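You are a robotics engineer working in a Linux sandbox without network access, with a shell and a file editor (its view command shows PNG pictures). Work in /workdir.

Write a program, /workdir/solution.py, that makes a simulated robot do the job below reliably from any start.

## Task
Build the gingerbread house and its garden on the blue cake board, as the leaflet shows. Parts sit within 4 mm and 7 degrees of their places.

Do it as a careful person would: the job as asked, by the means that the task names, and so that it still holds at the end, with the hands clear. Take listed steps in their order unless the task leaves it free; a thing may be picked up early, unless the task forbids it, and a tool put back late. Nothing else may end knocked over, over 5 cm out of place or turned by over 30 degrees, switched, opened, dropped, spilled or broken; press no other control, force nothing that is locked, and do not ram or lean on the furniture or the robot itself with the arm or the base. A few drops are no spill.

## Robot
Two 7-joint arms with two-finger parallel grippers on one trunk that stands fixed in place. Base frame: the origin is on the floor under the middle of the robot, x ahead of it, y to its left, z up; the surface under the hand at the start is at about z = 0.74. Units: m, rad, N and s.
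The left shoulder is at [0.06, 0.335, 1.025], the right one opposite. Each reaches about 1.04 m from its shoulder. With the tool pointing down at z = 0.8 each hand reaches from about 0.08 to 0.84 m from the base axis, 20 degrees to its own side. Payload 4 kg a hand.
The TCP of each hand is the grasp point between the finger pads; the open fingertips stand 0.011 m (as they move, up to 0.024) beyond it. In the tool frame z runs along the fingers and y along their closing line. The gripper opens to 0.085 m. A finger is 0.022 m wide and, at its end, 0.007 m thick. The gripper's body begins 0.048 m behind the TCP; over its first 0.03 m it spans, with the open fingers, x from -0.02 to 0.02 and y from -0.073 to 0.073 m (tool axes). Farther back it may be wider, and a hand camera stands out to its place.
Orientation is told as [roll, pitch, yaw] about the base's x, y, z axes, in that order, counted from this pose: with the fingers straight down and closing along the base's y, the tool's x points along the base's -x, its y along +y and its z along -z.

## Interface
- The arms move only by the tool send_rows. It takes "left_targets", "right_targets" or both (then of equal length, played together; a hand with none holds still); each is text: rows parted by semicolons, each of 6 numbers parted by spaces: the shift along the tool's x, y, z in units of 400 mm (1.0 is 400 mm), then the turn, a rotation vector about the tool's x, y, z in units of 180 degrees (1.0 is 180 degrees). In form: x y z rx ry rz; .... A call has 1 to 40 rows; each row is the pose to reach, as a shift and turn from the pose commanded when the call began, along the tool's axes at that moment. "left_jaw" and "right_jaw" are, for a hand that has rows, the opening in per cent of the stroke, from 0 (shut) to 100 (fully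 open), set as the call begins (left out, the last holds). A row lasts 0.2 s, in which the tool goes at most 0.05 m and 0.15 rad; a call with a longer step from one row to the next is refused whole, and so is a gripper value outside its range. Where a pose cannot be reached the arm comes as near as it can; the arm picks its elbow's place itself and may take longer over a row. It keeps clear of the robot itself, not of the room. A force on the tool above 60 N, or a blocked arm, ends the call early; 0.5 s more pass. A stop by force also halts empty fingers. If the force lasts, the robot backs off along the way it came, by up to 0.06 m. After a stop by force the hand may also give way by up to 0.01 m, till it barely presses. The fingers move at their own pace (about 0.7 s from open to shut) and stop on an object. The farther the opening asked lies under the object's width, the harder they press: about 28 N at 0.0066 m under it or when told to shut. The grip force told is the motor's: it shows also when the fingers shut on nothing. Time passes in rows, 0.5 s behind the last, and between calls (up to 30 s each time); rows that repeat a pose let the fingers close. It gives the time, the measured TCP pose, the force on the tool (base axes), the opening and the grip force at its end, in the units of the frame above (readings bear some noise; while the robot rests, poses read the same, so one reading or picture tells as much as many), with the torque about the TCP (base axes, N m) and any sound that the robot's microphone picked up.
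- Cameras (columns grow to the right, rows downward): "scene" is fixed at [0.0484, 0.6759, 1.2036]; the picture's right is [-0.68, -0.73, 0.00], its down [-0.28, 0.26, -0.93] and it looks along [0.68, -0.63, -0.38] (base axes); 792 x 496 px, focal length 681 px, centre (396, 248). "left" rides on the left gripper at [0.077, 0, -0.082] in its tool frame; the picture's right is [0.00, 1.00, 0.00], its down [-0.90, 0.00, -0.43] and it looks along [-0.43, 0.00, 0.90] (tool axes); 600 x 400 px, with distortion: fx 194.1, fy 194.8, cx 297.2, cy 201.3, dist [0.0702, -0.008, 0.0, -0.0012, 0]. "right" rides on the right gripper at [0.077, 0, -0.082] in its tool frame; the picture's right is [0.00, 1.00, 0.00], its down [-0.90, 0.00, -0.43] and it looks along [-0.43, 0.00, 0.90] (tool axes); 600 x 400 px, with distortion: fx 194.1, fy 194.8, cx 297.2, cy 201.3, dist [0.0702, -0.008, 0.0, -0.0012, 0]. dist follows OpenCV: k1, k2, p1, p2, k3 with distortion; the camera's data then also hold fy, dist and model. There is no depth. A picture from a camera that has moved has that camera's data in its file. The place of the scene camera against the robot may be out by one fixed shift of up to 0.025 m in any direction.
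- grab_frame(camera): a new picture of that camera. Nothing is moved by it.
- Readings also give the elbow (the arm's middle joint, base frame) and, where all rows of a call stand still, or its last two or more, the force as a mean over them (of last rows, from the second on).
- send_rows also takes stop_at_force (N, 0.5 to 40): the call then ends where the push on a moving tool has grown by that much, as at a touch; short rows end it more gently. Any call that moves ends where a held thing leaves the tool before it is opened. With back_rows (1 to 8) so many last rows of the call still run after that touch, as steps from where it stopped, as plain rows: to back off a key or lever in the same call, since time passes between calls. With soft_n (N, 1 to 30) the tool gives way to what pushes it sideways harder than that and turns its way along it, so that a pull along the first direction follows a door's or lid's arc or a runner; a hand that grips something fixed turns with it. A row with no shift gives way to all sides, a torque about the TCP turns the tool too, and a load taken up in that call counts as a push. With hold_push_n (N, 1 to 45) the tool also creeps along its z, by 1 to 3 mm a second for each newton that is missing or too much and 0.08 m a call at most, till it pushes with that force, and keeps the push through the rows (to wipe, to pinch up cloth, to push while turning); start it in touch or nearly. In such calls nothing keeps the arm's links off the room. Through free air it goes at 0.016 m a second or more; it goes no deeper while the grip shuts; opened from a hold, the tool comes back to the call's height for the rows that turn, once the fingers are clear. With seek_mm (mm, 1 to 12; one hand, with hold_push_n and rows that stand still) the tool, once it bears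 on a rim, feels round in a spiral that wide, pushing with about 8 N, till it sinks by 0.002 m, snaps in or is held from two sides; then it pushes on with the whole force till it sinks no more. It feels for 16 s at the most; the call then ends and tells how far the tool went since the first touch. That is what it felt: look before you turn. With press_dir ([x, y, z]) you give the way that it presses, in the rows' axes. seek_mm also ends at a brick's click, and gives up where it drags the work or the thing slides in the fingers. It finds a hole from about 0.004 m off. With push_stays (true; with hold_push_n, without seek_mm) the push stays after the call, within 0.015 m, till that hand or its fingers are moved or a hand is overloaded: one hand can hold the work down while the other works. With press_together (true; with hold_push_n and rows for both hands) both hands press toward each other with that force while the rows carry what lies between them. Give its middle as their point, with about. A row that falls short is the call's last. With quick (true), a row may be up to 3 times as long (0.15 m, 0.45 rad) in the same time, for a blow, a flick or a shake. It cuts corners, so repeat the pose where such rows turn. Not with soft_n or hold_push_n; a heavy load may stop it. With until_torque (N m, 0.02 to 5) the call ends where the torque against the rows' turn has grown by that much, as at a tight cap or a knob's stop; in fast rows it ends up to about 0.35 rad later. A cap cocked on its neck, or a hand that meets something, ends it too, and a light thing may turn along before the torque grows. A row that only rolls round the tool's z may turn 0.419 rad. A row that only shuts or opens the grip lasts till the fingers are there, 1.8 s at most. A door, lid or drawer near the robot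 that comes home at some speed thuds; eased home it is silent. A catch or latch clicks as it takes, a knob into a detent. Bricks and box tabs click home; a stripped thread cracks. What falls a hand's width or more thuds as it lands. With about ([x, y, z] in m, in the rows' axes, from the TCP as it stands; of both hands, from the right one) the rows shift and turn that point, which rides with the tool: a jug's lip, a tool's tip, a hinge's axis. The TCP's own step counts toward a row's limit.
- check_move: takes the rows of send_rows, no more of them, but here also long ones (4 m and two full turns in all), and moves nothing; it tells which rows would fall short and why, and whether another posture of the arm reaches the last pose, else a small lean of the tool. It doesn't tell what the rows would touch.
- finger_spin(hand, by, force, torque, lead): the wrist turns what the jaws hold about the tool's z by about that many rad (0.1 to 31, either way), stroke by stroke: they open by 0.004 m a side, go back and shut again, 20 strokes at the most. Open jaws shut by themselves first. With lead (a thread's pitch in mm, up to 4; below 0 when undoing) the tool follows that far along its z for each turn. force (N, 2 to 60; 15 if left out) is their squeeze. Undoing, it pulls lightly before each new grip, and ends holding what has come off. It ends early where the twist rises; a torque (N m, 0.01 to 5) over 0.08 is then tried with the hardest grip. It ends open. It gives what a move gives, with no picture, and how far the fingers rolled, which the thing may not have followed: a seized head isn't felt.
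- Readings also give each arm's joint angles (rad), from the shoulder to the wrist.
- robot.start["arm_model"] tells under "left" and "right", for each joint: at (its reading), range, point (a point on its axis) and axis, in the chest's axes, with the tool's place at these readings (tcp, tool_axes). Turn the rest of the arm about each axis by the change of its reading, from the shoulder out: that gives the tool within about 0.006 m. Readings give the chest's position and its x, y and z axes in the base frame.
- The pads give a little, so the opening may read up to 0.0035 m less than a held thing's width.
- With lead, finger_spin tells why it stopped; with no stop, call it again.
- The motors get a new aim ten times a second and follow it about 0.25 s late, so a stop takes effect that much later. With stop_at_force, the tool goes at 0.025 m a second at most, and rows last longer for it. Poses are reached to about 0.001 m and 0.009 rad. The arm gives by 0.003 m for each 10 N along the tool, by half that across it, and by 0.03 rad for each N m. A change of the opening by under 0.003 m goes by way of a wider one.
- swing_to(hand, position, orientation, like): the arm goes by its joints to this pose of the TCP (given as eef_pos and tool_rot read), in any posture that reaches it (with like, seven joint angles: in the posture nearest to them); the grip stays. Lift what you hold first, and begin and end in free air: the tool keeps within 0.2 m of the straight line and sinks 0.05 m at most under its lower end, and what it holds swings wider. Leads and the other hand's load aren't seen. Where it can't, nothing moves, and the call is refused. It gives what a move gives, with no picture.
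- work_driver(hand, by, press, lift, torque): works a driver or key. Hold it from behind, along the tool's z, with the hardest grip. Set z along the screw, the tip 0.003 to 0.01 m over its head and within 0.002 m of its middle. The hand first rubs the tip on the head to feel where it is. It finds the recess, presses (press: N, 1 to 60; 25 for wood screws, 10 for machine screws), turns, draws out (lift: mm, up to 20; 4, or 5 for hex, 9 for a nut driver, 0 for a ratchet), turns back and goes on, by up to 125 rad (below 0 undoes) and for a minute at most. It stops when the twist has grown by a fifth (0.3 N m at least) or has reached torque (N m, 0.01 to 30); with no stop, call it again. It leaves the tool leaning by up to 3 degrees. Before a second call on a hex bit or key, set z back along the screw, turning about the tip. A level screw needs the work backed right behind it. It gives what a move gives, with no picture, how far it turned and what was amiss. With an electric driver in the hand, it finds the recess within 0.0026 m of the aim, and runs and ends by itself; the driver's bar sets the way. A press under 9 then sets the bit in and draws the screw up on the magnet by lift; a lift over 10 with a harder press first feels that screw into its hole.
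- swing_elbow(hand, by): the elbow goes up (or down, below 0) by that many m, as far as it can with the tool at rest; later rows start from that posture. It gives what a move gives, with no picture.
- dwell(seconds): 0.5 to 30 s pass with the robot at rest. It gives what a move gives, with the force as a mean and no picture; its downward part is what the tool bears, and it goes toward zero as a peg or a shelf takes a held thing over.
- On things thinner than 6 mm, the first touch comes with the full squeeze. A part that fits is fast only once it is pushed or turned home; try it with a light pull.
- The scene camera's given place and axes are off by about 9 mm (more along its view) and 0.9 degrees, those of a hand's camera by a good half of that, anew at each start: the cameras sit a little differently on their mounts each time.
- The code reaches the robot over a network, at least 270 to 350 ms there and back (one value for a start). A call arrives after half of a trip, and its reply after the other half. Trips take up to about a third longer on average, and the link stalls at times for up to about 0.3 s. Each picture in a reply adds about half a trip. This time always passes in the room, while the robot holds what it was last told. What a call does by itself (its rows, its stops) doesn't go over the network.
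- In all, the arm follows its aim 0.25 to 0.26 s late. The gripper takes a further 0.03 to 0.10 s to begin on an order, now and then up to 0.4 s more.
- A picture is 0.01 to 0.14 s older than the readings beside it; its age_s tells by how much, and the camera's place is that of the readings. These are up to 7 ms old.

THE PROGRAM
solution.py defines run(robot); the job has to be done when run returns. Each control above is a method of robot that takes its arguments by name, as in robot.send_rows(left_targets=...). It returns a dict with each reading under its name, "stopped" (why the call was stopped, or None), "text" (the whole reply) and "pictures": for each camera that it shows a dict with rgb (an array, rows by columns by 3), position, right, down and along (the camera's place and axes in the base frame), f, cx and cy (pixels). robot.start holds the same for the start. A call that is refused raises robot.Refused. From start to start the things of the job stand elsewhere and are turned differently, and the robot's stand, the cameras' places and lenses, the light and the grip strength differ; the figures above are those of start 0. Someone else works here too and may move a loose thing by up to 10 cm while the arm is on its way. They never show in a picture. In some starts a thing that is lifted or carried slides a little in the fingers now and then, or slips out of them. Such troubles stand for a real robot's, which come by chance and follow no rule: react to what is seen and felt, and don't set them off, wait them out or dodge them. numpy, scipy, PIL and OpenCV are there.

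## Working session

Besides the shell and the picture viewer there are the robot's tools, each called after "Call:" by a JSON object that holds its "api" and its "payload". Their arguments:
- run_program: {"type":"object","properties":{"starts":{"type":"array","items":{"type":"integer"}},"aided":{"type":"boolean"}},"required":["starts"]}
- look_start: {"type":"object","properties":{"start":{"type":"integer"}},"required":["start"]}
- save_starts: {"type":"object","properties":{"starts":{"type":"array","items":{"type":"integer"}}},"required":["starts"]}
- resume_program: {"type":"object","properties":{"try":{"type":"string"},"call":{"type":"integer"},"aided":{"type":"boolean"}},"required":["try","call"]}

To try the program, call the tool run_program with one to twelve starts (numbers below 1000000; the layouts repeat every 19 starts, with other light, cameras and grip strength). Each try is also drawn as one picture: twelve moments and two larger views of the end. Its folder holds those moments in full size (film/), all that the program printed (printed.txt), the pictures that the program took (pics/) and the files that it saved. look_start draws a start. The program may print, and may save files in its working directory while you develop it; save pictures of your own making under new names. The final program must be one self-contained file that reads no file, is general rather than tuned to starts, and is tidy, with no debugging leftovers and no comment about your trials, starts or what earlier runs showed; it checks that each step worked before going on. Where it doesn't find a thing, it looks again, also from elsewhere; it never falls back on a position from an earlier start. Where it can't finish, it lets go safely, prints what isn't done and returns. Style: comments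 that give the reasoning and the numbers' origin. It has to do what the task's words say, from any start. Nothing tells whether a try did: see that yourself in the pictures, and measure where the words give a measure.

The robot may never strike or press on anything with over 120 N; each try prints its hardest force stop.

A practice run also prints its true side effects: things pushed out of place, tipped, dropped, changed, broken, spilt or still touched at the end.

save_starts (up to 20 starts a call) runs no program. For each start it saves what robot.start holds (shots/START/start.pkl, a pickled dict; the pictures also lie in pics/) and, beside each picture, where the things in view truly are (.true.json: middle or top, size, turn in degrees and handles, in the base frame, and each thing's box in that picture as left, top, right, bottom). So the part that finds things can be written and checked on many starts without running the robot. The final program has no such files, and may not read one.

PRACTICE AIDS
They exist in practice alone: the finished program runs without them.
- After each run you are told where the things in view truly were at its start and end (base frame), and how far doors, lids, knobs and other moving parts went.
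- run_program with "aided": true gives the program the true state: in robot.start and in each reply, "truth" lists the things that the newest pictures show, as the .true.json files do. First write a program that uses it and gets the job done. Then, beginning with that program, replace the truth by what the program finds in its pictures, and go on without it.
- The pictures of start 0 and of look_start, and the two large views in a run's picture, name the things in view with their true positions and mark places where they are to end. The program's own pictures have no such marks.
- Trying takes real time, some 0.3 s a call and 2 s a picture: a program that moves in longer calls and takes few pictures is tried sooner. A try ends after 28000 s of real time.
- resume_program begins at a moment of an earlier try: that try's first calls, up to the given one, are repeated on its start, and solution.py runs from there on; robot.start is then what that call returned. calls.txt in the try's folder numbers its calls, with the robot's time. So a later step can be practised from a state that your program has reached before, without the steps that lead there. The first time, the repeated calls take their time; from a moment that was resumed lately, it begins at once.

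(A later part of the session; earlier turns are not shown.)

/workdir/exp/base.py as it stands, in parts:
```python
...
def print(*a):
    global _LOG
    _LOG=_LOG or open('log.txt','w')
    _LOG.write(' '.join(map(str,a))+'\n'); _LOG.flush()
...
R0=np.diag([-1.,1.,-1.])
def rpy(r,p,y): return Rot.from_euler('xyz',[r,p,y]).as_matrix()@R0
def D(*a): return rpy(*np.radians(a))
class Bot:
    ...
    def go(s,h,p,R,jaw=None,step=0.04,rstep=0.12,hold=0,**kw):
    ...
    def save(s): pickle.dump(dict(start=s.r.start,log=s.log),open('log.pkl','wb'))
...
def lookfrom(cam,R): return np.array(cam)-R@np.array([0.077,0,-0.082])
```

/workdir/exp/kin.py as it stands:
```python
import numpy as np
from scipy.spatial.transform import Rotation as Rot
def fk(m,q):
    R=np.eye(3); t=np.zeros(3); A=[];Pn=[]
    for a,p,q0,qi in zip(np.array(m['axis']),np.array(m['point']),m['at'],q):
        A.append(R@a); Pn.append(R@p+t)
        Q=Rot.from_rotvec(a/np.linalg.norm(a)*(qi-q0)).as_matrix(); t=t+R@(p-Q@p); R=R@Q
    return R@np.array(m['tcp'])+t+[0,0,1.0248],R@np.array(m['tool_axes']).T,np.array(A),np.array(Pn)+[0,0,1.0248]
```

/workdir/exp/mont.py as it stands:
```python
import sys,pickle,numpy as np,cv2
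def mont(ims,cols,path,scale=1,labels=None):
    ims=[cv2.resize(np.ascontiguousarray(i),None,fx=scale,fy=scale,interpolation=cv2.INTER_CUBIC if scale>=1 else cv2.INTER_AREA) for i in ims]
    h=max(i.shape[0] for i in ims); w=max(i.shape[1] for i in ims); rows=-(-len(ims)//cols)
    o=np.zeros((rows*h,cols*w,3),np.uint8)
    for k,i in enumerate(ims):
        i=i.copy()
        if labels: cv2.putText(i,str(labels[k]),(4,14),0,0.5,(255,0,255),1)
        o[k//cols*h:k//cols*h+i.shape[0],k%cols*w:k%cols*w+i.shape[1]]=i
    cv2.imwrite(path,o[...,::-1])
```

View /workdir/tmp/a.png

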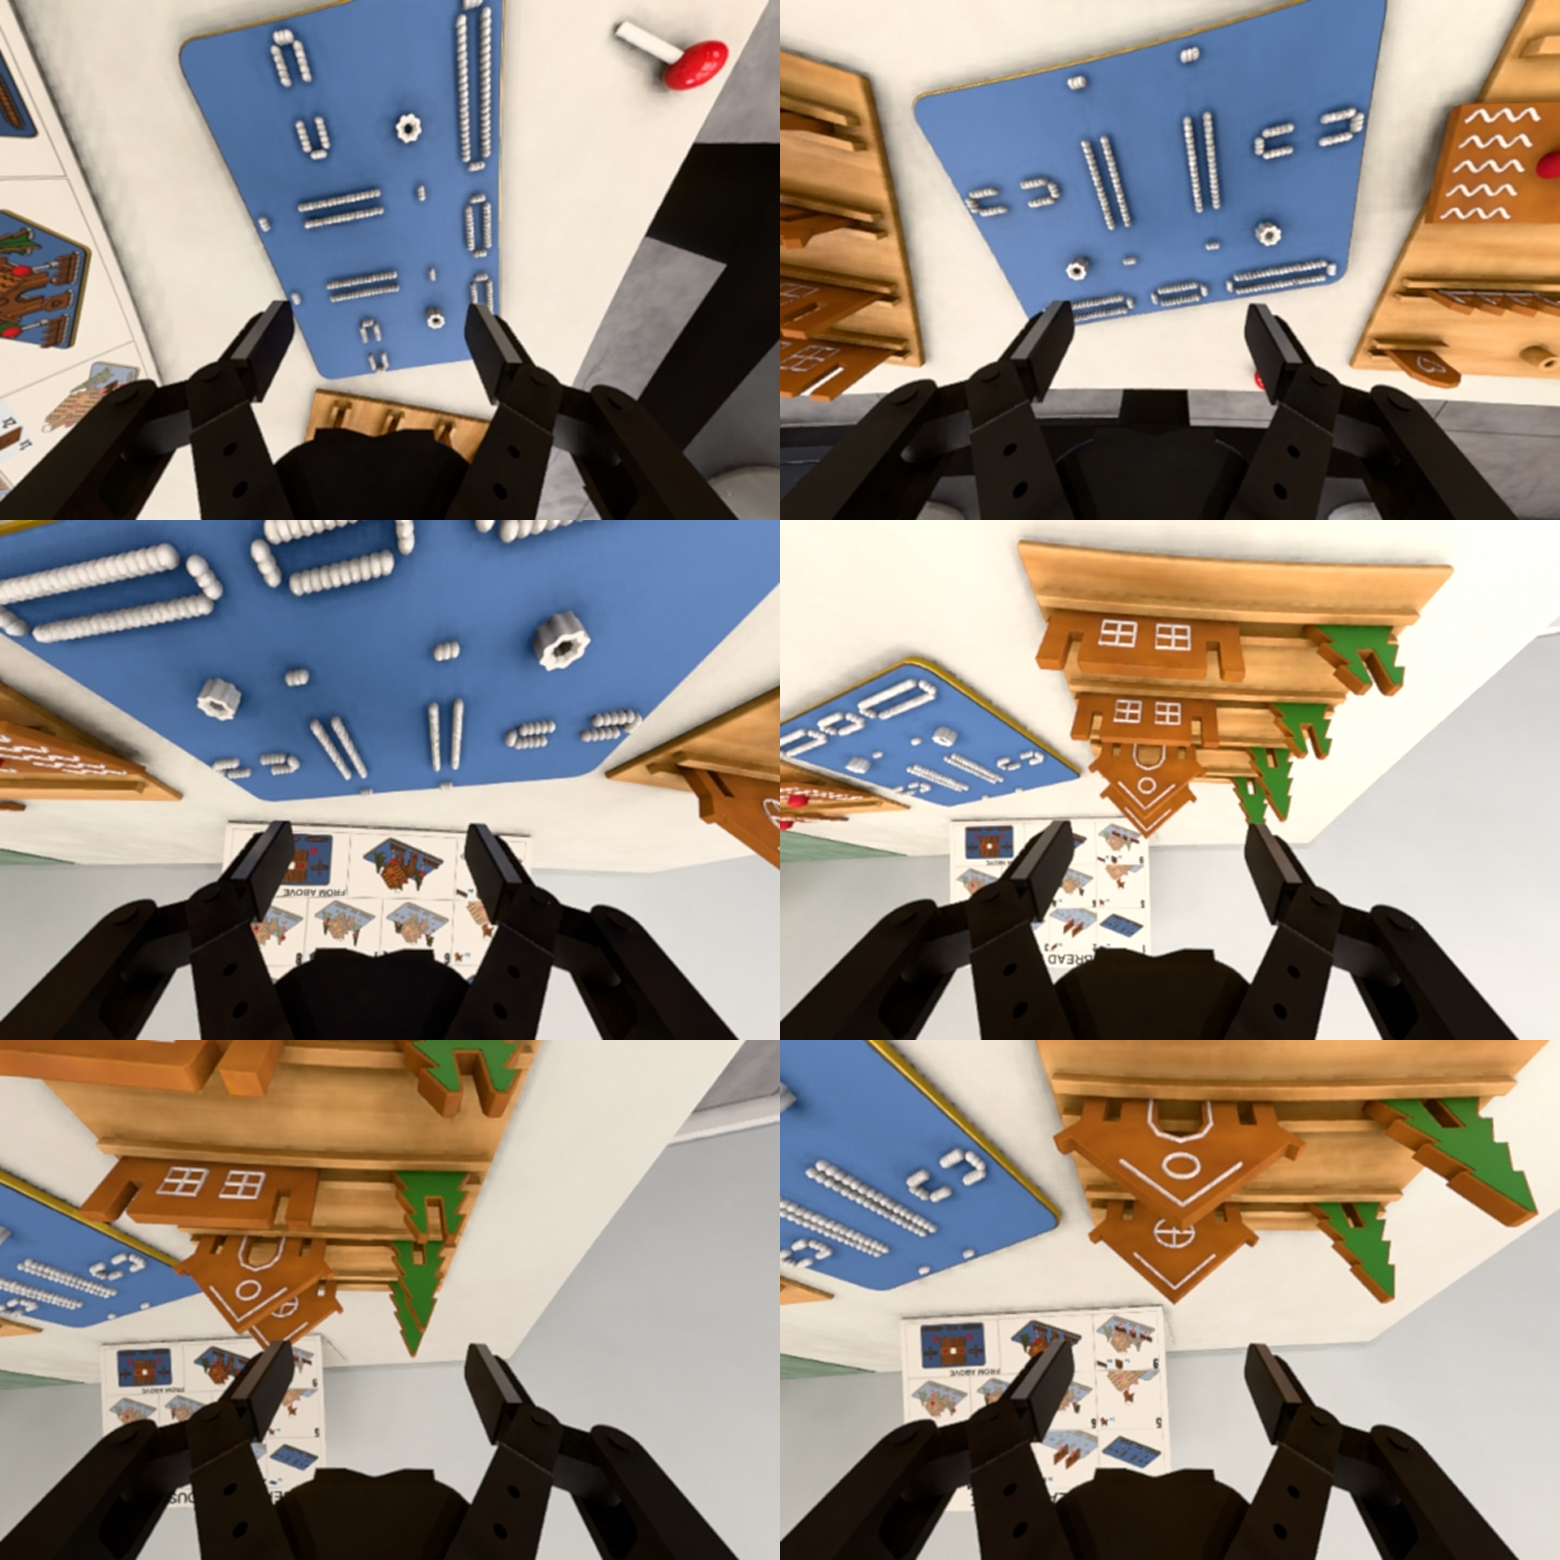

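```bash
cd /workdir && cat > exp/lay.py <<'E'
import json,glob,numpy as np,cv2
def things(s):
    T={}
    for f in sorted(glob.glob(f'/workdir/shots/{s}/pics/*.true.json')):
        for t in json.load(open(f))['things']:
            T[(t['name'],tuple(t['centre']))]=t
    return list(T.values())
if __name__=='__main__':
    ims=[]
    for s in range(19):
        im=np.full((300,460,3),255,np.uint8)
        def P(x,y): return (int(240-y*370),int(400-x*370))
        for sh in (.335,-.335): cv2.circle(im,P(.06,sh),int(.73*370),(200,200,255),1)
        for t in things(s):
            c=t['centre'];a=np.radians(t['yaw']);u=np.array([np.cos(a),np.sin(a)]);v=np.array([-u[1],u[0]]);w,h=t['size'][0]/2,t['size'][1]/2
            col=(200,100,0) if 'board' in t['name'] else (0,0,255) if 'lolli' in t['name'] else (0,150,0) if 'tree' in t['name'] else (255,0,255) if 'chim' in t['name'] else (150,150,150) if 'rack' in t['name'] else (0,80,150)
            cv2.polylines(im,[np.array([P(*(c[:2]+u*w*i+v*h*j)) for i,j in((1,1),(1,-1),(-1,-1),(-1,1))])],1,col,1)
            if 'board' in t['name']: cv2.line(im,P(*(c[:2]-v*.08-u*.13)),P(*(c[:2]-v*.08+u*.13)),(0,0,0),2)
        cv2.putText(im,str(s),(5,20),0,.7,(0,0,0),2); cv2.rectangle(im,(0,0),(459,299),(0,0,0)); ims.append(im)
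    ims.append(ims[0]*0)
    cv2.imwrite('/workdir/tmp/a.png',np.vstack([np.hstack(ims[i:i+4]) for i in range(0,20,4)]))
E
python3 exp/lay.py; python3 - <<'E'
import sys; sys.path.insert(0,'/workdir/exp')
from lay import *
for s in range(19):
    print(s,[(t['name'].split()[-1][:4],t['centre'],t['yaw'],t['tilt']) for t in things(s) if 'chim' in t['name'] or 'rack' in t['name']])
E
```

```text
0 []
1 []
2 []
3 []
4 []
5 []
6 []
7 []
8 []
9 []
10 []
11 []
12 []
13 []
14 []
15 []
16 []
17 []
18 []
```

View /workdir/tmp/a.png

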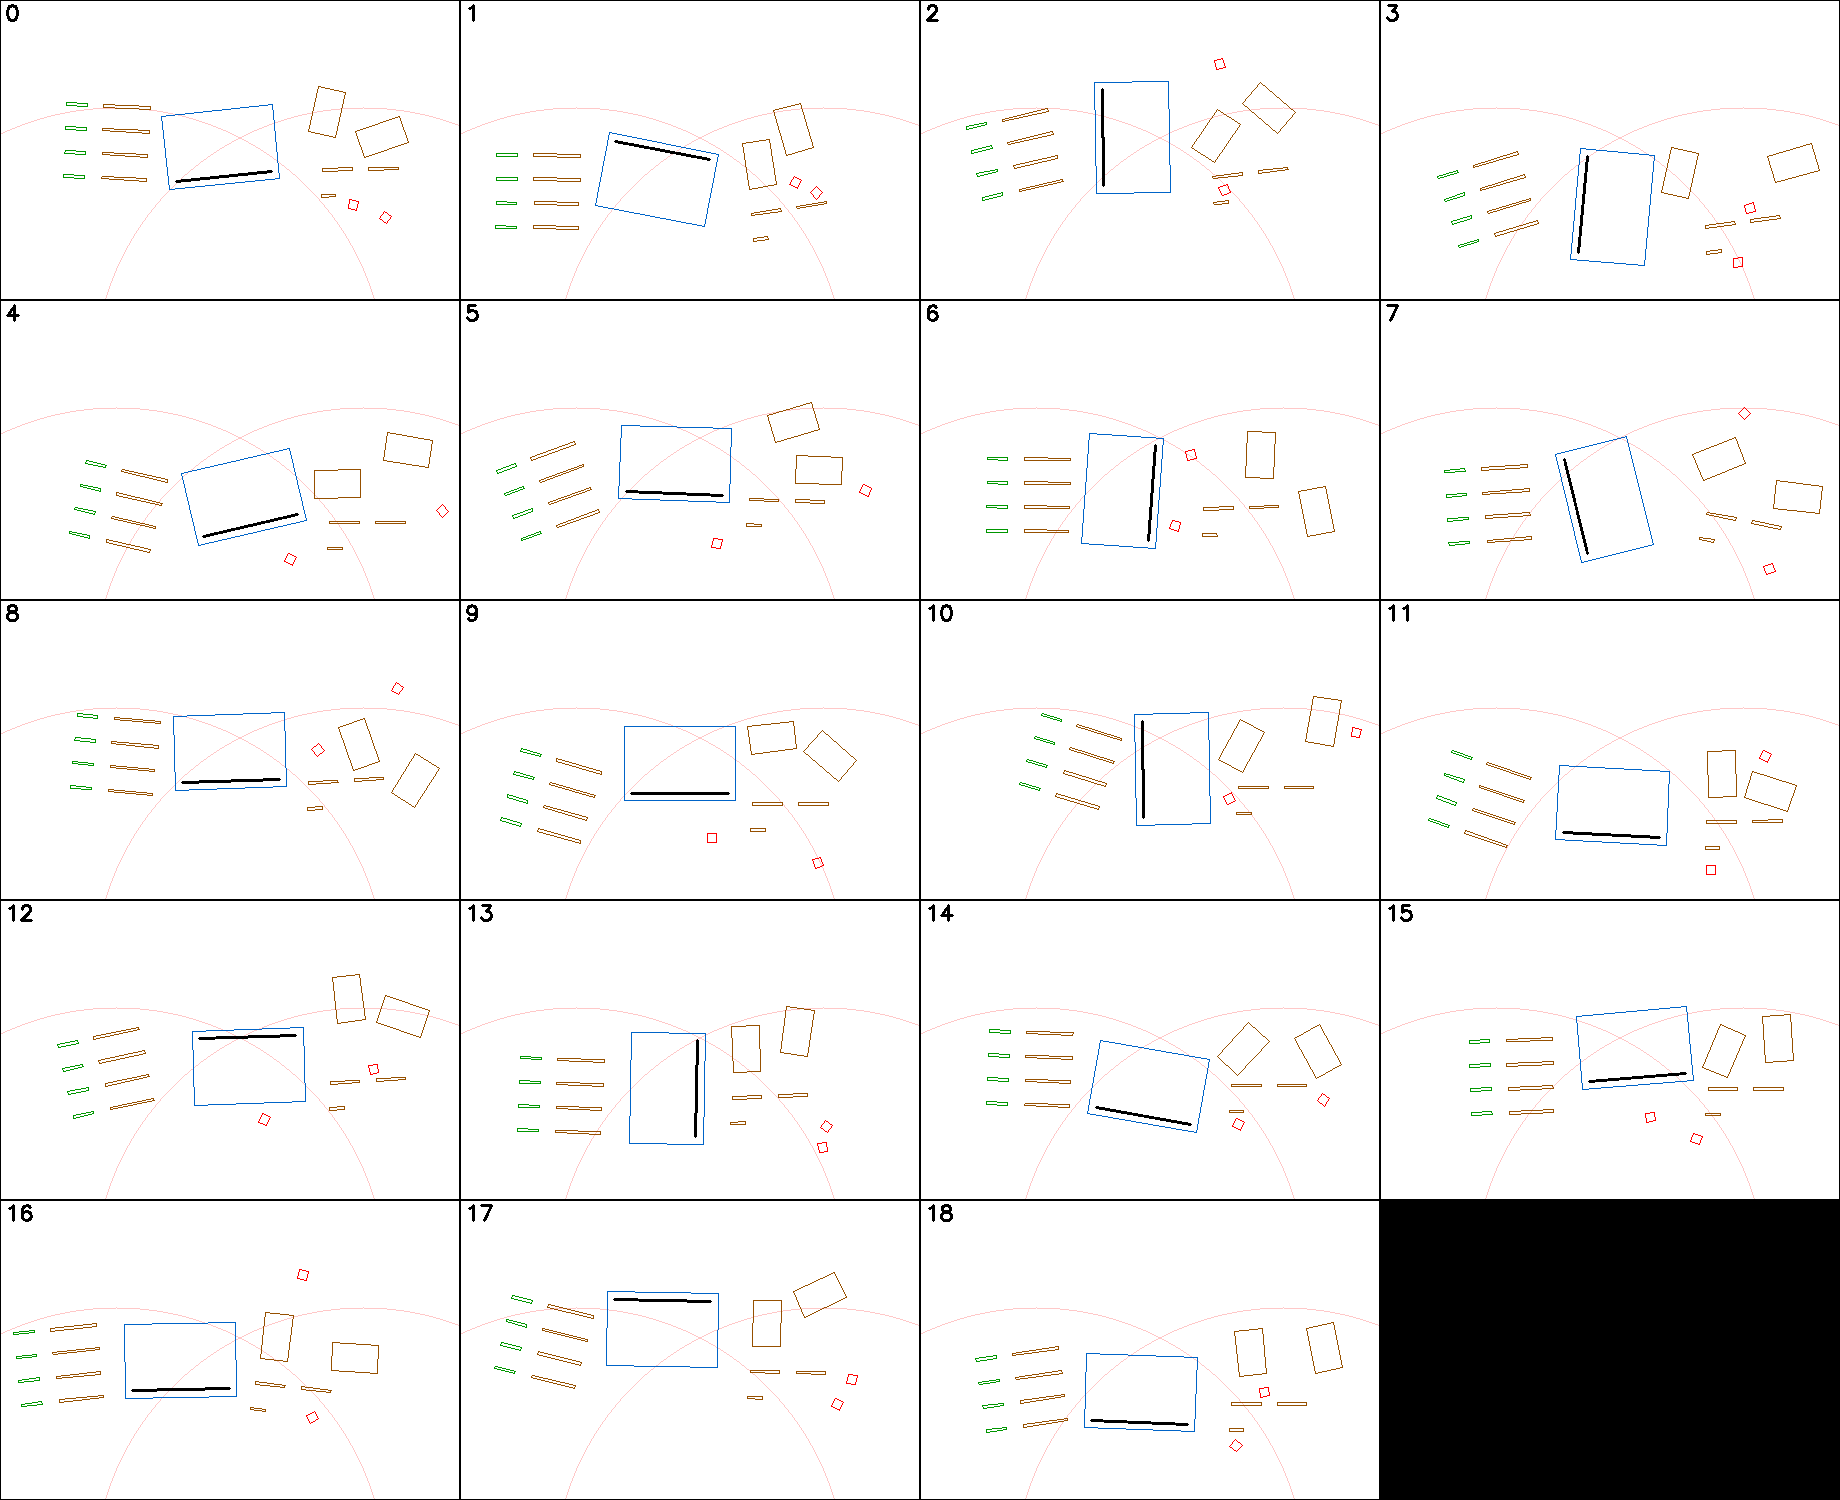

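```bash
cd /workdir
python3 -c "
import sys,cv2; sys.path.insert(0,'exp')
from mont import mont
mont([cv2.imread(f'shots/{s}/pics/000_scene.png')[...,::-1] for s in range(19)],4,'tmp/a.png',0.6,list(range(19)))
"
```

```text
(no output)
```

View /workdir/tmp/a.png

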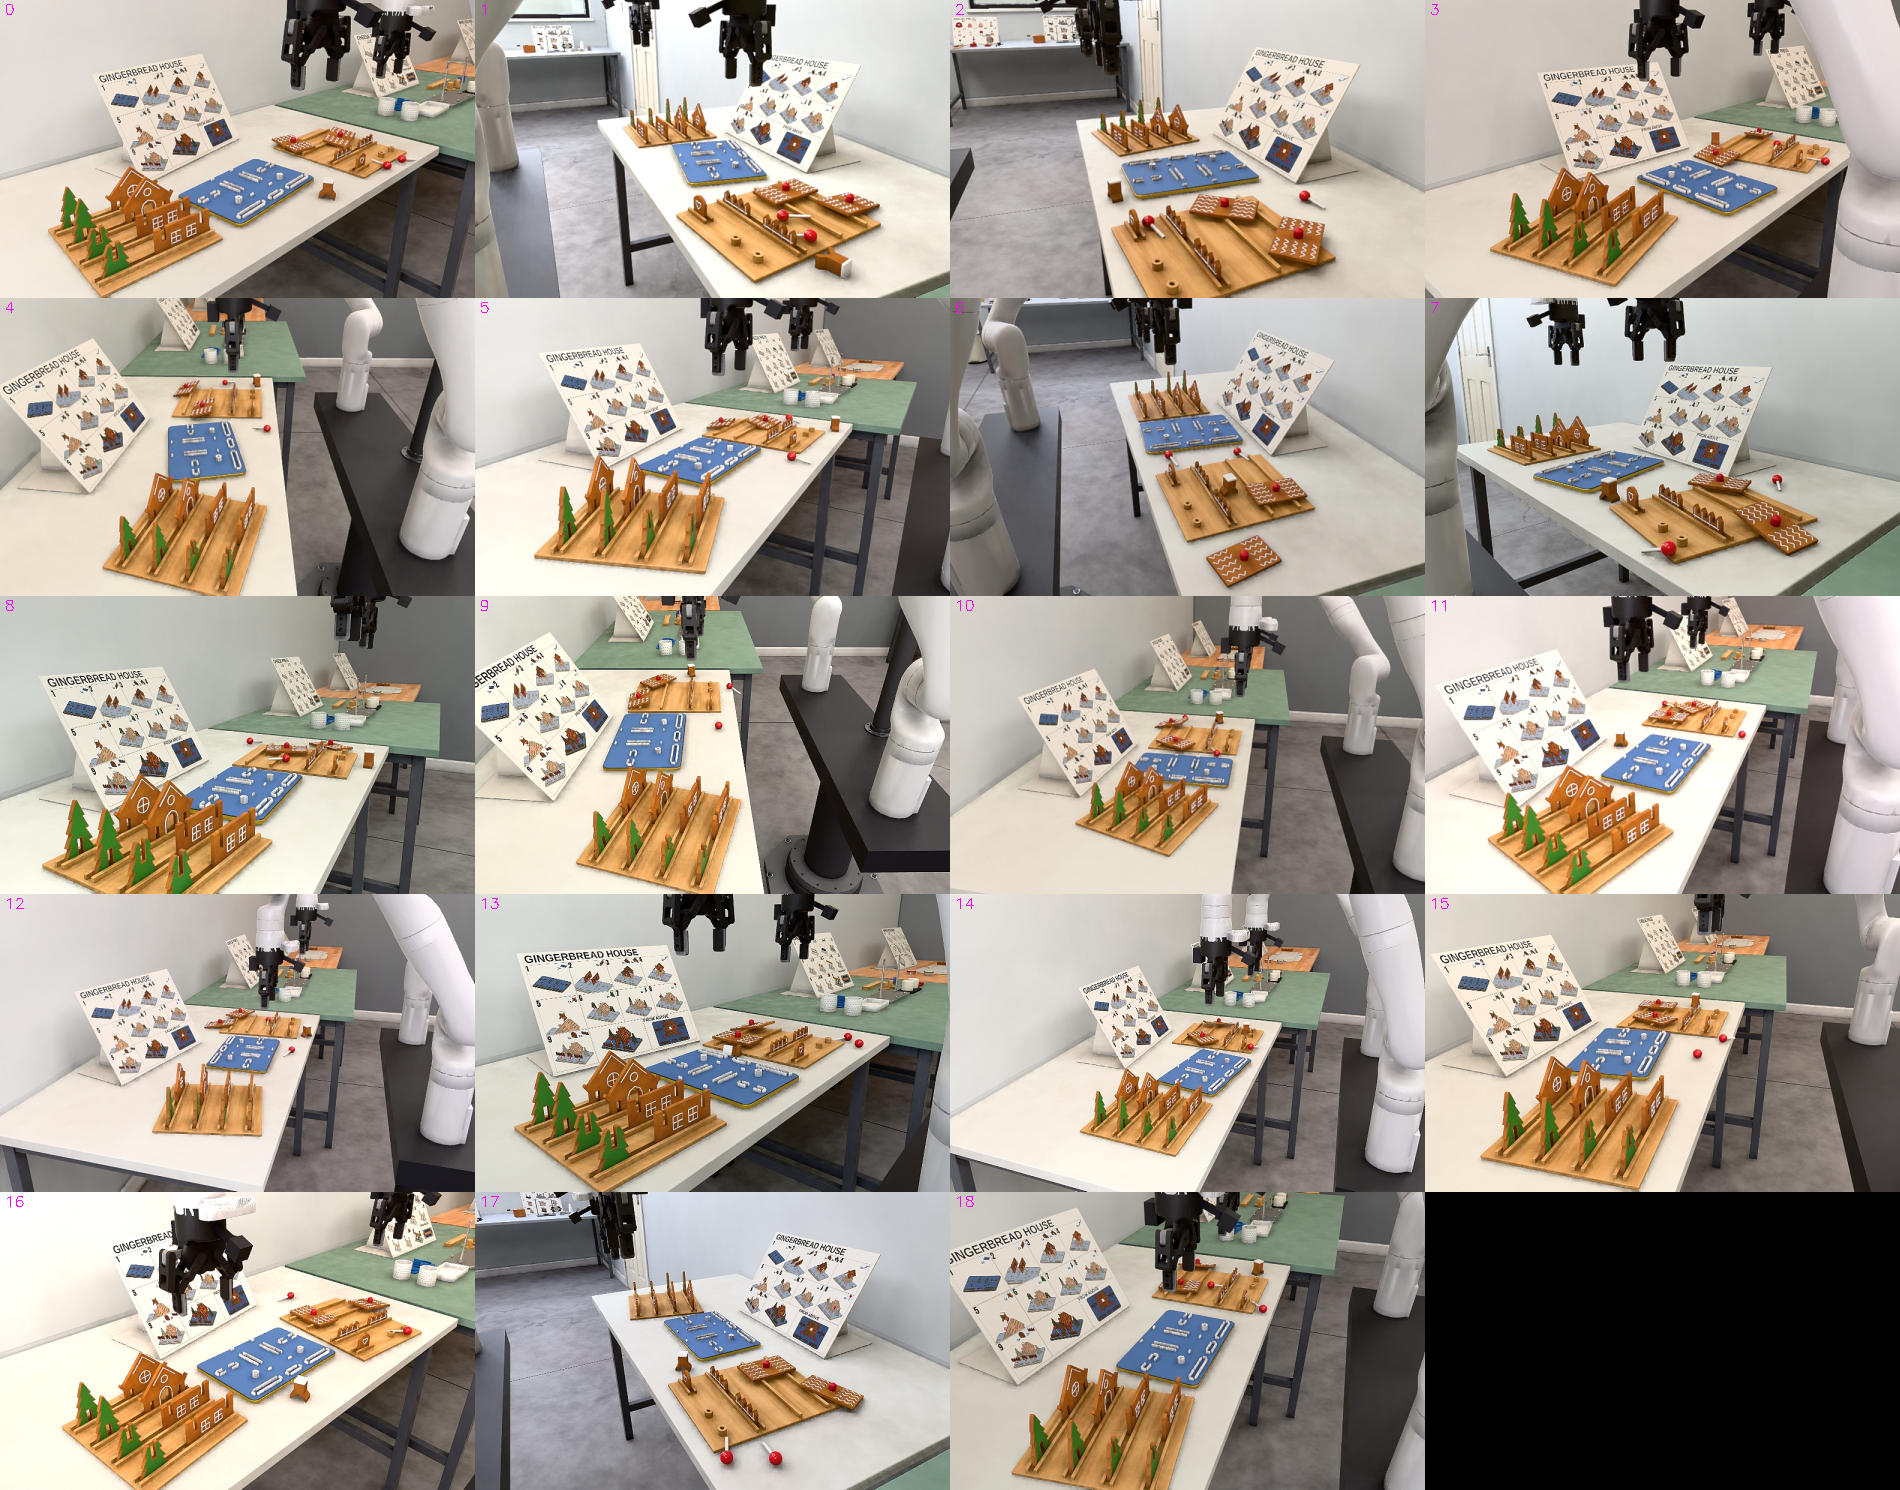

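```bash
cd /workdir && cat > exp/sw.py <<'E'
import sys; sys.path.insert(0,'/workdir/exp')
import pickle,numpy as np
from base import rpy
import builtins; print=builtins.print
np.set_printoptions(suppress=True,linewidth=200,precision=2)
def sw(h,l):
    sg=1 if h=='left' else -1
    S=np.array([.06,sg*.335,1.025]); R=rpy(*l[h+'_tool_rot']); W=np.array(l[h+'_eef_pos'])-R[:,2]*.3095; E=np.array(l[h+'_elbow'])
    a=(W-S)/np.linalg.norm(W-S); up=np.array([0,0,1.])-a*a[2]; up/=np.linalg.norm(up); side=np.cross(up,a)
    return np.degrees(np.arctan2((E-S)@side,(E-S)@up))*sg,W,R,np.degrees(np.arctan2(a[1],a[0]))*sg
if __name__=='__main__':
  for run in ('006_start4','005_start17','004_start4'):
    L=pickle.load(open(f'runs/{run}/log.pkl','rb'))
    seen=set()
    for l in [L['start']]+[x['last'] for x in L['log']]:
        for h in('left','right'):
            s,W,R,az=sw(h,l); k=(h,tuple(np.round(l[h+'_joint angles'],1)))
            if k in seen: continue
            seen.add(k)
            if len(seen)<26: print(h[0],'sw %5.0f az %4.0f'%(s,az),W,R[:,2],R[:,0],np.array(l[h+'_joint angles']))
    print()
E
python3 exp/sw.py | head -56
```

```text
l sw    14 az  -31 [0.45 0.1  1.35] [ 0.  0. -1.] [-1.  0.  0.] [ 0.2   0.41 -0.51  1.43  0.2   1.36  2.43]
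r sw    52 az   -4 [ 0.45 -0.31  1.35] [ 0.  0. -1.] [-1.  0.  0.] [-0.82  0.67 -1.55  1.62  0.67  1.52  2.38]
l sw     4 az  -35 [ 0.55 -0.01  1.17] [-0. -0. -1.] [ 0.01 -1.    0.  ] [ 0.56  0.84 -0.09  1.18  0.07  1.13  0.91]
r sw    54 az    7 [ 0.42 -0.38  1.34] [ 0.  0. -1.] [-1.  0.  0.] [-1.09  0.69 -1.66  1.71  0.69  1.51  2.51]
l sw   -12 az  -37 [ 0.52 -0.01  1.17] [ 0. -0. -1.] [1.   0.01 0.  ] [ 0.8   0.79  0.31  1.3  -0.25  1.08 -0.46]
l sw    22 az  -34 [ 0.57 -0.01  1.17] [-0. -0. -1.] [-1.  0. -0.] [ 0.38  0.93 -0.46  1.08  0.39  1.21  2.33]
l sw    -8 az  -48 [ 0.37 -0.01  1.09] [ 0.57 -0.   -0.82] [-0.82 -0.   -0.57] [1.   0.73 0.26 1.8  0.93 0.34 1.46]
l sw    15 az    7 [0.42 0.38 1.34] [ 0. -0. -1.] [-1.  0. -0.] [-0.87  0.25 -0.9   1.72  0.2   1.26  3.07]
r sw    35 az  -34 [ 0.55 -0.01  1.17] [ 0. -0. -1.] [ 0.  1. -0.] [ 0.24  0.93 -0.73  1.22  0.62  1.21  0.59]
r sw    18 az  -35 [ 0.52 -0.01  1.17] [ 0.  0. -1.] [ 1. -0.  0.] [ 0.39  0.79 -0.39  1.34  0.32  1.06 -0.84]
r sw    52 az  -32 [ 0.57 -0.01  1.17] [ 0.  0. -1.] [-1.  0.  0.] [ 0.15  1.08 -1.04  1.13  0.89  1.37  2.07]
r sw    28 az  -46 [ 0.37 -0.01  1.09] [ 0.57  0.   -0.82] [-0.82  0.   -0.57] [ 0.36  0.83 -0.68  1.83  1.58  0.87  1.1 ]
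l sw     6 az    4 [0.26 0.35 1.16] [ 0.56 -0.12 -0.82] [-0.8   0.16 -0.58] [-0.51  0.19 -0.46  2.52  0.55 -0.17  2.85]
r sw    40 az    7 [ 0.42 -0.38  1.34] [ 0. -0. -1.] [-1. -0. -0.] [-1.1   0.52 -1.45  1.71  0.53  1.39  2.71]
l sw    14 az   18 [0.34 0.43 1.14] [ 0.56 -0.13 -0.82] [-0.8   0.19 -0.58] [-0.78  0.43 -0.56  2.29  0.96 -0.1   2.71]
l sw     3 az   -7 [0.41 0.29 1.15] [ 0.56 -0.13 -0.82] [-0.79  0.19 -0.58] [ 0.    0.43 -0.13  2.13  0.64 -0.02  2.62]
l sw    27 az   15 [0.43 0.44 1.15] [ 0.57 -0.13 -0.82] [-0.79  0.19 -0.58] [-0.83  0.64 -0.79  1.98  0.99  0.19  2.71]
l sw    63 az    2 [0.5  0.35 0.96] [ 0.   -0.99 -0.17] [-0.   -0.17  0.99] [-0.7   1.39 -1.1   1.85 -0.59  0.55  2.27]
r sw    28 az   31 [ 0.39 -0.53  1.13] [-0.  0. -1.] [-0.28  0.96  0.  ] [-1.07  0.69 -0.78  1.99  0.7   0.76  1.73]
r sw    27 az   31 [ 0.39 -0.53  1.09] [ 0.  0. -1.] [-0.28  0.96  0.  ] [-1.02  0.75 -0.68  2.02  0.79  0.65  1.66]
r sw    27 az   30 [ 0.39 -0.53  1.26] [ 0.01  0.   -1.  ] [-0.28  0.96 -0.  ] [-1.25  0.48 -1.    1.81  0.45  1.1   1.94]
r sw    46 az  -36 [ 0.5  -0.02  1.3 ] [-0. -0. -1.] [-1.  0.  0.] [ 0.12  0.81 -1.08  1.2   0.7   1.5   2.04]
r sw    28 az  -34 [ 0.5  -0.04  1.3 ] [ 0. -0. -1.] [ 0.01  1.   -0.  ] [ 0.2   0.67 -0.72  1.26  0.43  1.37  0.67]
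r sw    14 az  -36 [ 0.5  -0.02  1.3 ] [-0.  0. -1.] [ 1.  0. -0.] [ 0.42  0.62 -0.35  1.21  0.2   1.35 -0.76]
r sw    71 az  -12 [ 0.5  -0.24  1.22] [-0.    0.64 -0.77] [-1. -0.  0.] [-0.53  1.07 -1.56  1.68  0.72  0.89  2.15]

l sw    28 az  -13 [0.49 0.23 1.31] [ 0.  0. -1.] [-1. -0.  0.] [-0.36  0.52 -0.91  1.55  0.42  1.28  2.53]
r sw    17 az  -25 [ 0.43 -0.16  1.4 ] [ 0.  0. -1.] [-1.  0.  0.] [-0.15  0.31 -0.78  1.45  0.22  1.47  2.51]
l sw    79 az  -19 [0.74 0.1  1.17] [ 0. -0. -1.] [-1. -0. -0.] [ 0.32  1.37 -0.65  0.02  0.65  1.75  2.81]
r sw    14 az    7 [ 0.42 -0.38  1.34] [ 0.  0. -1.] [-1.  0.  0.] [-0.85  0.26 -0.89  1.72  0.21  1.26  3.06]
l sw    29 az  -19 [0.73 0.1  1.17] [ 0.  0. -1.] [-0. -1. -0.] [ 0.26  1.24 -0.47  0.36  0.45  1.58  1.16]
l sw    18 az  -20 [0.7  0.1  1.17] [ 0. -0. -1.] [ 1. -0.  0.] [ 0.26  1.09 -0.29  0.67  0.27  1.4  -0.44]
l sw    21 az  -25 [0.55 0.1  1.09] [ 0.58 -0.   -0.82] [-0.82  0.   -0.58] [ 0.19  0.9  -0.44  1.48  1.31  0.56  1.7 ]
l sw    26 az    7 [0.42 0.38 1.34] [ 0.01  0.   -1.  ] [-1.   -0.   -0.01] [-1.05  0.37 -1.23  1.72  0.36  1.3   2.88]
r sw    60 az  -29 [0.69 0.01 1.2 ] [ 0.  0. -1.] [-1. -0. -0.] [ 0.49  1.33 -0.59  0.02  0.59  1.79  2.63]
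r sw    54 az  -29 [0.69 0.01 1.2 ] [ 0.01  0.01 -1.  ] [-0.99  0.11 -0.01] [ 0.49  1.32 -0.59  0.05  0.58  1.76  2.51]
r sw    56 az  -31 [0.68 0.04 1.17] [ 0.03  0.01 -1.  ] [-0.68  0.74 -0.02] [ 0.53  1.36 -0.51  0.04  0.52  1.71  1.77]
r sw    13 az  -42 [0.55 0.1  1.08] [ 0.58  0.   -0.82] [-0.82 -0.   -0.58] [ 0.64  1.1  -0.22  0.93  0.85  0.79  1.93]

l sw    14 az  -31 [0.45 0.1  1.35] [ 0.  0. -1.] [-1.  0.  0.] [ 0.2   0.41 -0.51  1.43  0.2   1.36  2.43]
r sw    52 az   -4 [ 0.45 -0.31  1.35] [ 0.  0. -1.] [-1.  0.  0.] [-0.82  0.67 -1.55  1.62  0.67  1.52  2.38]
r sw    53 az   -1 [ 0.47 -0.33  1.17] [ 0.  0. -1.] [-1.  0.  0.] [-0.74  0.91 -1.29  1.87  0.96  1.17  2.24]
r sw    58 az   -1 [ 0.62 -0.33  1.16] [ 0.  0. -1.] [-1.  0.  0.] [-0.52  1.1  -1.19  1.33  1.    1.35  2.48]
r sw   100 az   -4 [ 0.62 -0.3   1.14] [-0.  0. -1.] [-0.7  -0.72  0.  ] [-0.47  1.5  -1.81  1.34  1.55  1.82  3.06]
r sw   103 az   -3 [ 0.62 -0.3   1.14] [-0. -0. -1.] [-0.69 -0.72  0.  ] [-0.47  1.53 -1.86  1.35  1.59  1.86  3.06]
r sw    92 az   26 [ 0.44 -0.52  1.14] [ 0.  0. -1.] [-1.  0. -0.] [-1.19  1.42 -1.74  1.86  1.38  1.69  2.44]
r sw    82 az  -29 [ 0.42 -0.14  1.12] [ 0.01  0.   -1.  ] [-1.   -0.   -0.01] [-0.27  1.33 -1.59  1.94  1.34  1.51  1.48]
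l sw     9 az   -5 [0.45 0.3  1.31] [ 0.  0. -1.] [-1. -0.  0.] [-0.27  0.28 -0.45  1.72  0.13  1.17  2.93]
r sw    77 az  -33 [ 0.55 -0.01  1.15] [ 0.  0. -1.] [-1. -0. -0.] [ 0.07  1.28 -1.44  1.24  1.26  1.55  1.86]
r sw   104 az  -34 [ 0.55 -0.01  1.15] [ 0.  0. -1.] [-0.31 -0.95 -0.  ] [ 0.1   1.52 -1.87  1.24  1.63  1.87  3.06]
r sw   107 az  -33 [ 0.55 -0.02  1.15] [ 0.    0.02 -1.  ] [-0.31 -0.95 -0.02] [ 0.09  1.55 -1.9   1.25  1.65  1.87  3.06]
r sw    86 az  -46 [ 0.37 -0.01  1.06] [ 0.58 -0.   -0.82] [-0.82  0.   -0.58] [ 0.09  1.48 -1.55  1.83  2.07  1.74  1.26]
l sw     1 az  -20 [0.58 0.15 1.12] [ 0.66 -0.07 -0.75] [-0.74  0.08 -0.67] [0.34 0.81 0.01 1.42 0.66 0.24 2.32]
r sw    79 az   -5 [ 0.45 -0.3   1.31] [ 0.  0. -1.] [-1.  0.  0.] [-0.74  1.02 -1.86  1.71  0.97  1.74  2.03]
l sw    -3 az  -32 [0.57 0.02 1.12] [ 0.67 -0.07 -0.74] [-0.74  0.08 -0.67] [0.6  0.89 0.1  1.25 0.6  0.39 2.19]
l sw    -2 az  -42 [ 0.55 -0.11  1.12] [ 0.67 -0.07 -0.74] [-0.74  0.08 -0.67] [0.76 1.05 0.08 0.9  0.58 0.66 2.13]
```

```bash
cd /workdir && head -30 runs/006_start4/calls.txt | cut -c1-260; head -12 runs/006_start4/log.txt | cut -c1-260
```

```text
1 1.4 s send_rows
2 5.1 s send_rows
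3 5.5 s grab_frame
4 9.3 s send_rows
5 9.7 s grab_frame
6 16.1 s send_rows
7 16.5 s grab_frame
8 18.9 s send_rows
9 19.2 s grab_frame
10 23.0 s send_rows
11 24.1 s send_rows
12 27.9 s send_rows
13 28.2 s grab_frame
14 32.0 s send_rows
15 32.4 s grab_frame
16 38.8 s send_rows
17 39.1 s grab_frame
18 41.5 s send_rows
19 41.8 s grab_frame
20 45.2 s send_rows
21 48.3 s send_rows
22 48.7 s grab_frame
23 50.3 s send_rows
24 50.7 s grab_frame
25 52.5 s send_rows
26 52.9 s grab_frame
27 55.4 s send_rows
28 55.8 s grab_frame
29 58.8 s send_rows
30 62.5 s swing_to
go right [ 0.42 -0.38  1.03] err [ 0.2  0.3 -0.5] 0.0049 stop None pics [] t 1.4 real 1.4 q [-1.096, 0.695, -1.658, 1.716, 0.691, 1.511, 2.51] F [0.3, -0.1, 0.0] w 0.0853
go left [ 0.549 -0.011  0.862] err [-1.1 -0.6 -0.2] 0.0059 stop None pics [] t 5.1 real 2.4 q [0.564, 0.84, -0.089, 1.178, 0.072, 1.127, 0.911] F [-0.7, -0.3, -0.2] w 0.0855
snap 0 left board real 2.2
go left [ 0.519 -0.011  0.862] err [ 0.6 -0.1  0.1] 0.0063 stop None pics [] t 9.3 real 2.4 q [0.796, 0.791, 0.307, 1.302, -0.25, 1.084, -0.463] F [0.4, 1.8, -1.3] w 0.0855
snap 1 left board real 1.8
go left [ 0.569 -0.011  0.862] err [ 1.1  0.  -0.6] 0.0045 stop None pics [] t 16.1 real 3.9 q [0.384, 0.929, -0.463, 1.084, 0.389, 1.208, 2.325] F [0.2, 0.1, -0.5] w 0.0855
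snap 2 left board real 2.0
go left [ 0.549 -0.011  0.832] err [ 0.8 -0.8  0.2] 0.0026 stop None pics [] t 18.9 real 1.5 q [0.998, 0.73, 0.262, 1.798, 0.93, 0.335, 1.456] F [-0.8, -0.3, 0.1] w 0.0855
snap 3 left board real 1.6
go left [0.42 0.38 1.03] err [-1.4  1.4  1.7] 0.009 stop None pics [] t 23.0 real 3.0 q [-0.873, 0.248, -0.897, 1.724, 0.199, 1.26, 3.075] F [-0.3, 0.3, -0.3] w 0.0855
go left [0.42 0.38 1.03] err [-1.2  1.1  1.5] 0.0065 stop None pics [] t 24.1 real 1.5 q [-0.867, 0.25, -0.895, 1.723, 0.201, 1.262, 3.072] F [-0.9, 0.2, -0.3] w 0.0855
go right [ 0.549 -0.011  0.862] err [-0.1  1.4  0.6] 0.0042 stop None pics [] t 27.9 real 3.3 q [0.241, 0.932, -0.735, 1.216, 0.618, 1.211, 0.59] F [-0.1, 0.4, -0.4] w 0.0853
```

```bash
cd /workdir && cat > exp/emu.py <<'E'
import sys; sys.path.insert(0,'/workdir/exp')
import pickle,re,numpy as np
from kin import fk
from scipy.spatial.transform import Rotation as Rot
np.set_printoptions(suppress=True,linewidth=200,precision=2)
run='006_start4'
S=pickle.load(open(f'runs/{run}/log.pkl','rb'))['start']
Q={h:np.array(S[h+'_joint angles']) for h in('left','right')}
for line in list(open(f'runs/{run}/log.txt'))[:75]:
    m=re.match(r'(go|swing) (left|right)',line)
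    if not m: continue
    h=m[2]; q1=np.array(eval(re.search(r'(q |\] )(\[[^\]]*,[^\]]*\])',line)[2])); q=Q[h].copy(); Q[h]=q1
    if m[1]=='swing': continue
    M=S['arm_model'][h]; p0,R0,_,_=fk(M,q); p1,R1,_,_=fk(M,q1); w=Rot.from_matrix(R0.T@R1).as_rotvec(); lo,hi=np.array(M['range']).T
    if np.abs(q-q1).max()<.3 or np.linalg.norm(w)>3.1: continue
    for t in np.linspace(0,1,30):
        for _ in range(2):
            p,R,A,P=fk(M,q); e=np.r_[p0+(p1-p0)*t-p,Rot.from_matrix(R0@Rot.from_rotvec(w*t).as_matrix()@R.T).as_rotvec()]
            J=np.r_[np.cross(A,p-P).T,A.T]; q=np.clip(q+J.T@np.linalg.solve(J@J.T+1e-4*np.eye(6),e),lo,hi)
    print(h,q1,q-q1)
E
python3 exp/emu.py
```

```text
left [ 0.56  0.84 -0.09  1.18  0.07  1.13  0.91] [ 0.01 -0.    0.02  0.   -0.01 -0.    0.01]
left [ 0.8   0.79  0.31  1.3  -0.25  1.08 -0.46] [-0.   -0.   -0.01 -0.    0.01 -0.   -0.01]
left [1.   0.73 0.26 1.8  0.93 0.34 1.46] [-0.06 -0.01 -0.09 -0.    0.1   0.04 -0.08]
left [-0.87  0.25 -0.9   1.72  0.2   1.26  3.08] [ 0.4  -0.08  0.52  0.01 -0.14 -0.02 -0.02]
right [ 0.24  0.93 -0.73  1.22  0.62  1.21  0.59] [-0.01  0.01 -0.02 -0.    0.01  0.01 -0.01]
right [ 0.39  0.79 -0.39  1.34  0.32  1.06 -0.84] [ 0.01 -0.    0.02  0.   -0.02 -0.    0.01]
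right [ 0.36  0.83 -0.68  1.83  1.58  0.87  1.1 ] [-0.04  0.03 -0.07 -0.    0.03  0.05  0.  ]
right [-1.11  0.52 -1.46  1.71  0.53  1.39  2.71] [ 0.   -0.01  0.01  0.   -0.01 -0.    0.01]
left [-0.51  0.19 -0.46  2.52  0.55 -0.17  2.85] [-0.07  0.01 -0.09 -0.   -0.12  0.01  0.12]
left [-0.78  0.43 -0.56  2.29  0.96 -0.1   2.71] [-0.03  0.01 -0.04 -0.   -0.16  0.02  0.16]
left [ 0.    0.43 -0.13  2.13  0.64 -0.02  2.62] [-0.    0.   -0.   -0.   -0.03  0.    0.03]
left [-0.83  0.64 -0.79  1.98  0.99  0.19  2.71] [ 0.05 -0.03  0.07  0.   -0.2  -0.04  0.18]
left [-1.06  0.38 -1.24  1.72  0.38  1.3   2.88] [-0.    0.01 -0.01 -0.    0.01  0.   -0.01]
right [-1.24  0.49 -1.    1.8   0.46  1.1   1.94] [-0.    0.   -0.01 -0.    0.    0.   -0.  ]
right [-1.07  0.69 -0.78  1.99  0.7   0.76  1.73] [-0.    0.   -0.01 -0.    0.01  0.   -0.01]
right [-1.25  0.48 -1.    1.81  0.45  1.1   1.94] [ 0.01 -0.01  0.01  0.   -0.01 -0.    0.01]
right [ 0.12  0.81 -1.08  1.2   0.7   1.5   2.04] [-0.    0.01 -0.02 -0.    0.01  0.01 -0.01]
right [ 0.2   0.67 -0.72  1.26  0.43  1.37  0.67] [-0.  0. -0. -0.  0.  0. -0.]
right [ 0.42  0.62 -0.35  1.21  0.2   1.35 -0.76] [ 0. -0.  0.  0. -0. -0.  0.]
right [-1.38  0.65 -1.32  1.81  0.67  1.23  1.71] [ 0. -0.  0.  0. -0. -0.  0.]
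right [-1.21  0.85 -1.06  1.99  0.97  0.92  1.47] [ 0.   -0.01  0.01  0.   -0.01 -0.01  0.01]
right [-1.38  0.65 -1.33  1.79  0.67  1.24  1.72] [-0.  0. -0. -0.  0.  0. -0.]
right [-0.29  0.58 -1.32  1.89  0.62  1.17  1.42] [-0.    0.   -0.01 -0.    0.    0.   -0.01]
right [-0.08  0.79 -1.01  2.09  0.96  0.83  1.15] [ 0. -0.  0.  0. -0. -0.  0.]
right [-0.29  0.58 -1.32  1.89  0.62  1.17  1.42] [ 0. -0.  0.  0. -0. -0.  0.]
right [ 0.09  0.88 -1.24  1.22  0.82  1.55  1.96] [ 0.   -0.    0.01  0.   -0.01 -0.    0.  ]
right [ 0.13  0.71 -0.89  1.25  0.54  1.41  0.59] [-0.01  0.01 -0.02 -0.    0.01  0.01 -0.01]
right [ 0.34  0.64 -0.52  1.22  0.31  1.36 -0.83] [ 0.01 -0.    0.01  0.   -0.01 -0.    0.01]
right [-0.31  0.63 -1.39  1.9   0.68  1.2   1.36] [-0.  0. -0. -0.  0.  0. -0.]
right [-0.09  0.86 -1.02  2.11  1.07  0.83  1.06] [-0.  0. -0. -0.  0.  0. -0.]
```

```bash
cd /workdir
cat > exp/e5.py <<'E'
def run(robot):
    try: run2(robot)
    finally: B.save()
def run2(robot):
    global B
    b=B=Bot(robot)
    T=robot.start['truth']; seen={}
    c=np.array([t['centre'] for t in T if 'board' in t['name']][0])
    def snap(h,tag):
        for t in b.snap(h,tag)['truth']: seen[(t['name'],tuple(np.round(t['centre'],2)))]=t
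    def reach(h,p,R):
        S=np.array([.06,.335 if h=='left' else -.335,1.025]); p=np.array(p,float)
        while np.linalg.norm(p-R[:,2]*.3095-S)>.715: p[:2]+=(S-p)[:2]*.01
        return p
    r=robot.check_move(left_targets='0 0 0.1 0 0 0;-2 0 0.1 0 0 0;0 0 0 0 0 0.5;0 0 0 0 0 0.9'); print({k:v for k,v in r.items() if k!='truth'})
    b.go('right',[0.40,-0.40,1.03],D(0,0,-90))
    for h,sg in (('left',1),('right',-1)):
        for cam,yaw in (((.40,.05,1.10),90),((.66,.08,1.10),90),((.68,.30,1.10),90),((.40,.30,1.10),90),((.70,.45,1.10),180),((.55,.55,1.10),270),((.60,.28,1.10),270)):
            R=D(0,0,sg*yaw); b.go(h,reach(h,lookfrom([cam[0],sg*cam[1],cam[2]],R),R),R); snap(h,'survey')
        for R,d in ((D(0,0,sg*270),(0,0,.14)),(D(0,0,sg*170),(-0.03,0,.12)),(D(0,0,sg*90),(0,0,.11)),(D(0,-35,0),(0,0,0.10))):
            b.go(h,reach(h,c+d,R),R); snap(h,'board')
        b.go(h,[0.45,sg*.1,1.0],D(0,0,sg*60))
        if h=='left': b.go(h,[0.40,0.40,1.03],D(0,0,90))
    for k,t in list(seen.items()):
        print(t)
        p=np.array(t['centre'])
        if not('chim' in k[0] or 'lolli' in k[0]) or (p[0]>.74 and p[1]>-.3): continue
        for R in (D(0,-25,-90),D(0,-25,-180),D(0,0,-90)):
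            R=R if R[2,2]<-.99 else Rot.from_rotvec(R[:,1]*0).as_matrix()@R
            q=reach('right',lookfrom(p-R@np.array([-.2,0,.98])*.175,R),R); q[2]=max(q[2],.835)
            b.go('right',q,R); snap('right','close '+k[0])
E
cat exp/base.py exp/e5.py > solution.py; python3 - <<'E'
import sys; sys.path.insert(0,'/workdir/exp')
from base import *
import builtins
for R in (D(0,-25,-90),D(0,-25,-180),D(0,0,-90)): builtins.print(R.round(2))
E
```

```text
[[-0.    1.    0.  ]
 [ 0.91  0.   -0.42]
 [-0.42  0.   -0.91]]
[[ 0.91  0.   -0.42]
 [ 0.   -1.   -0.  ]
 [-0.42  0.   -0.91]]
[[-0.  1.  0.]
 [ 1.  0.  0.]
 [ 0.  0. -1.]]
```

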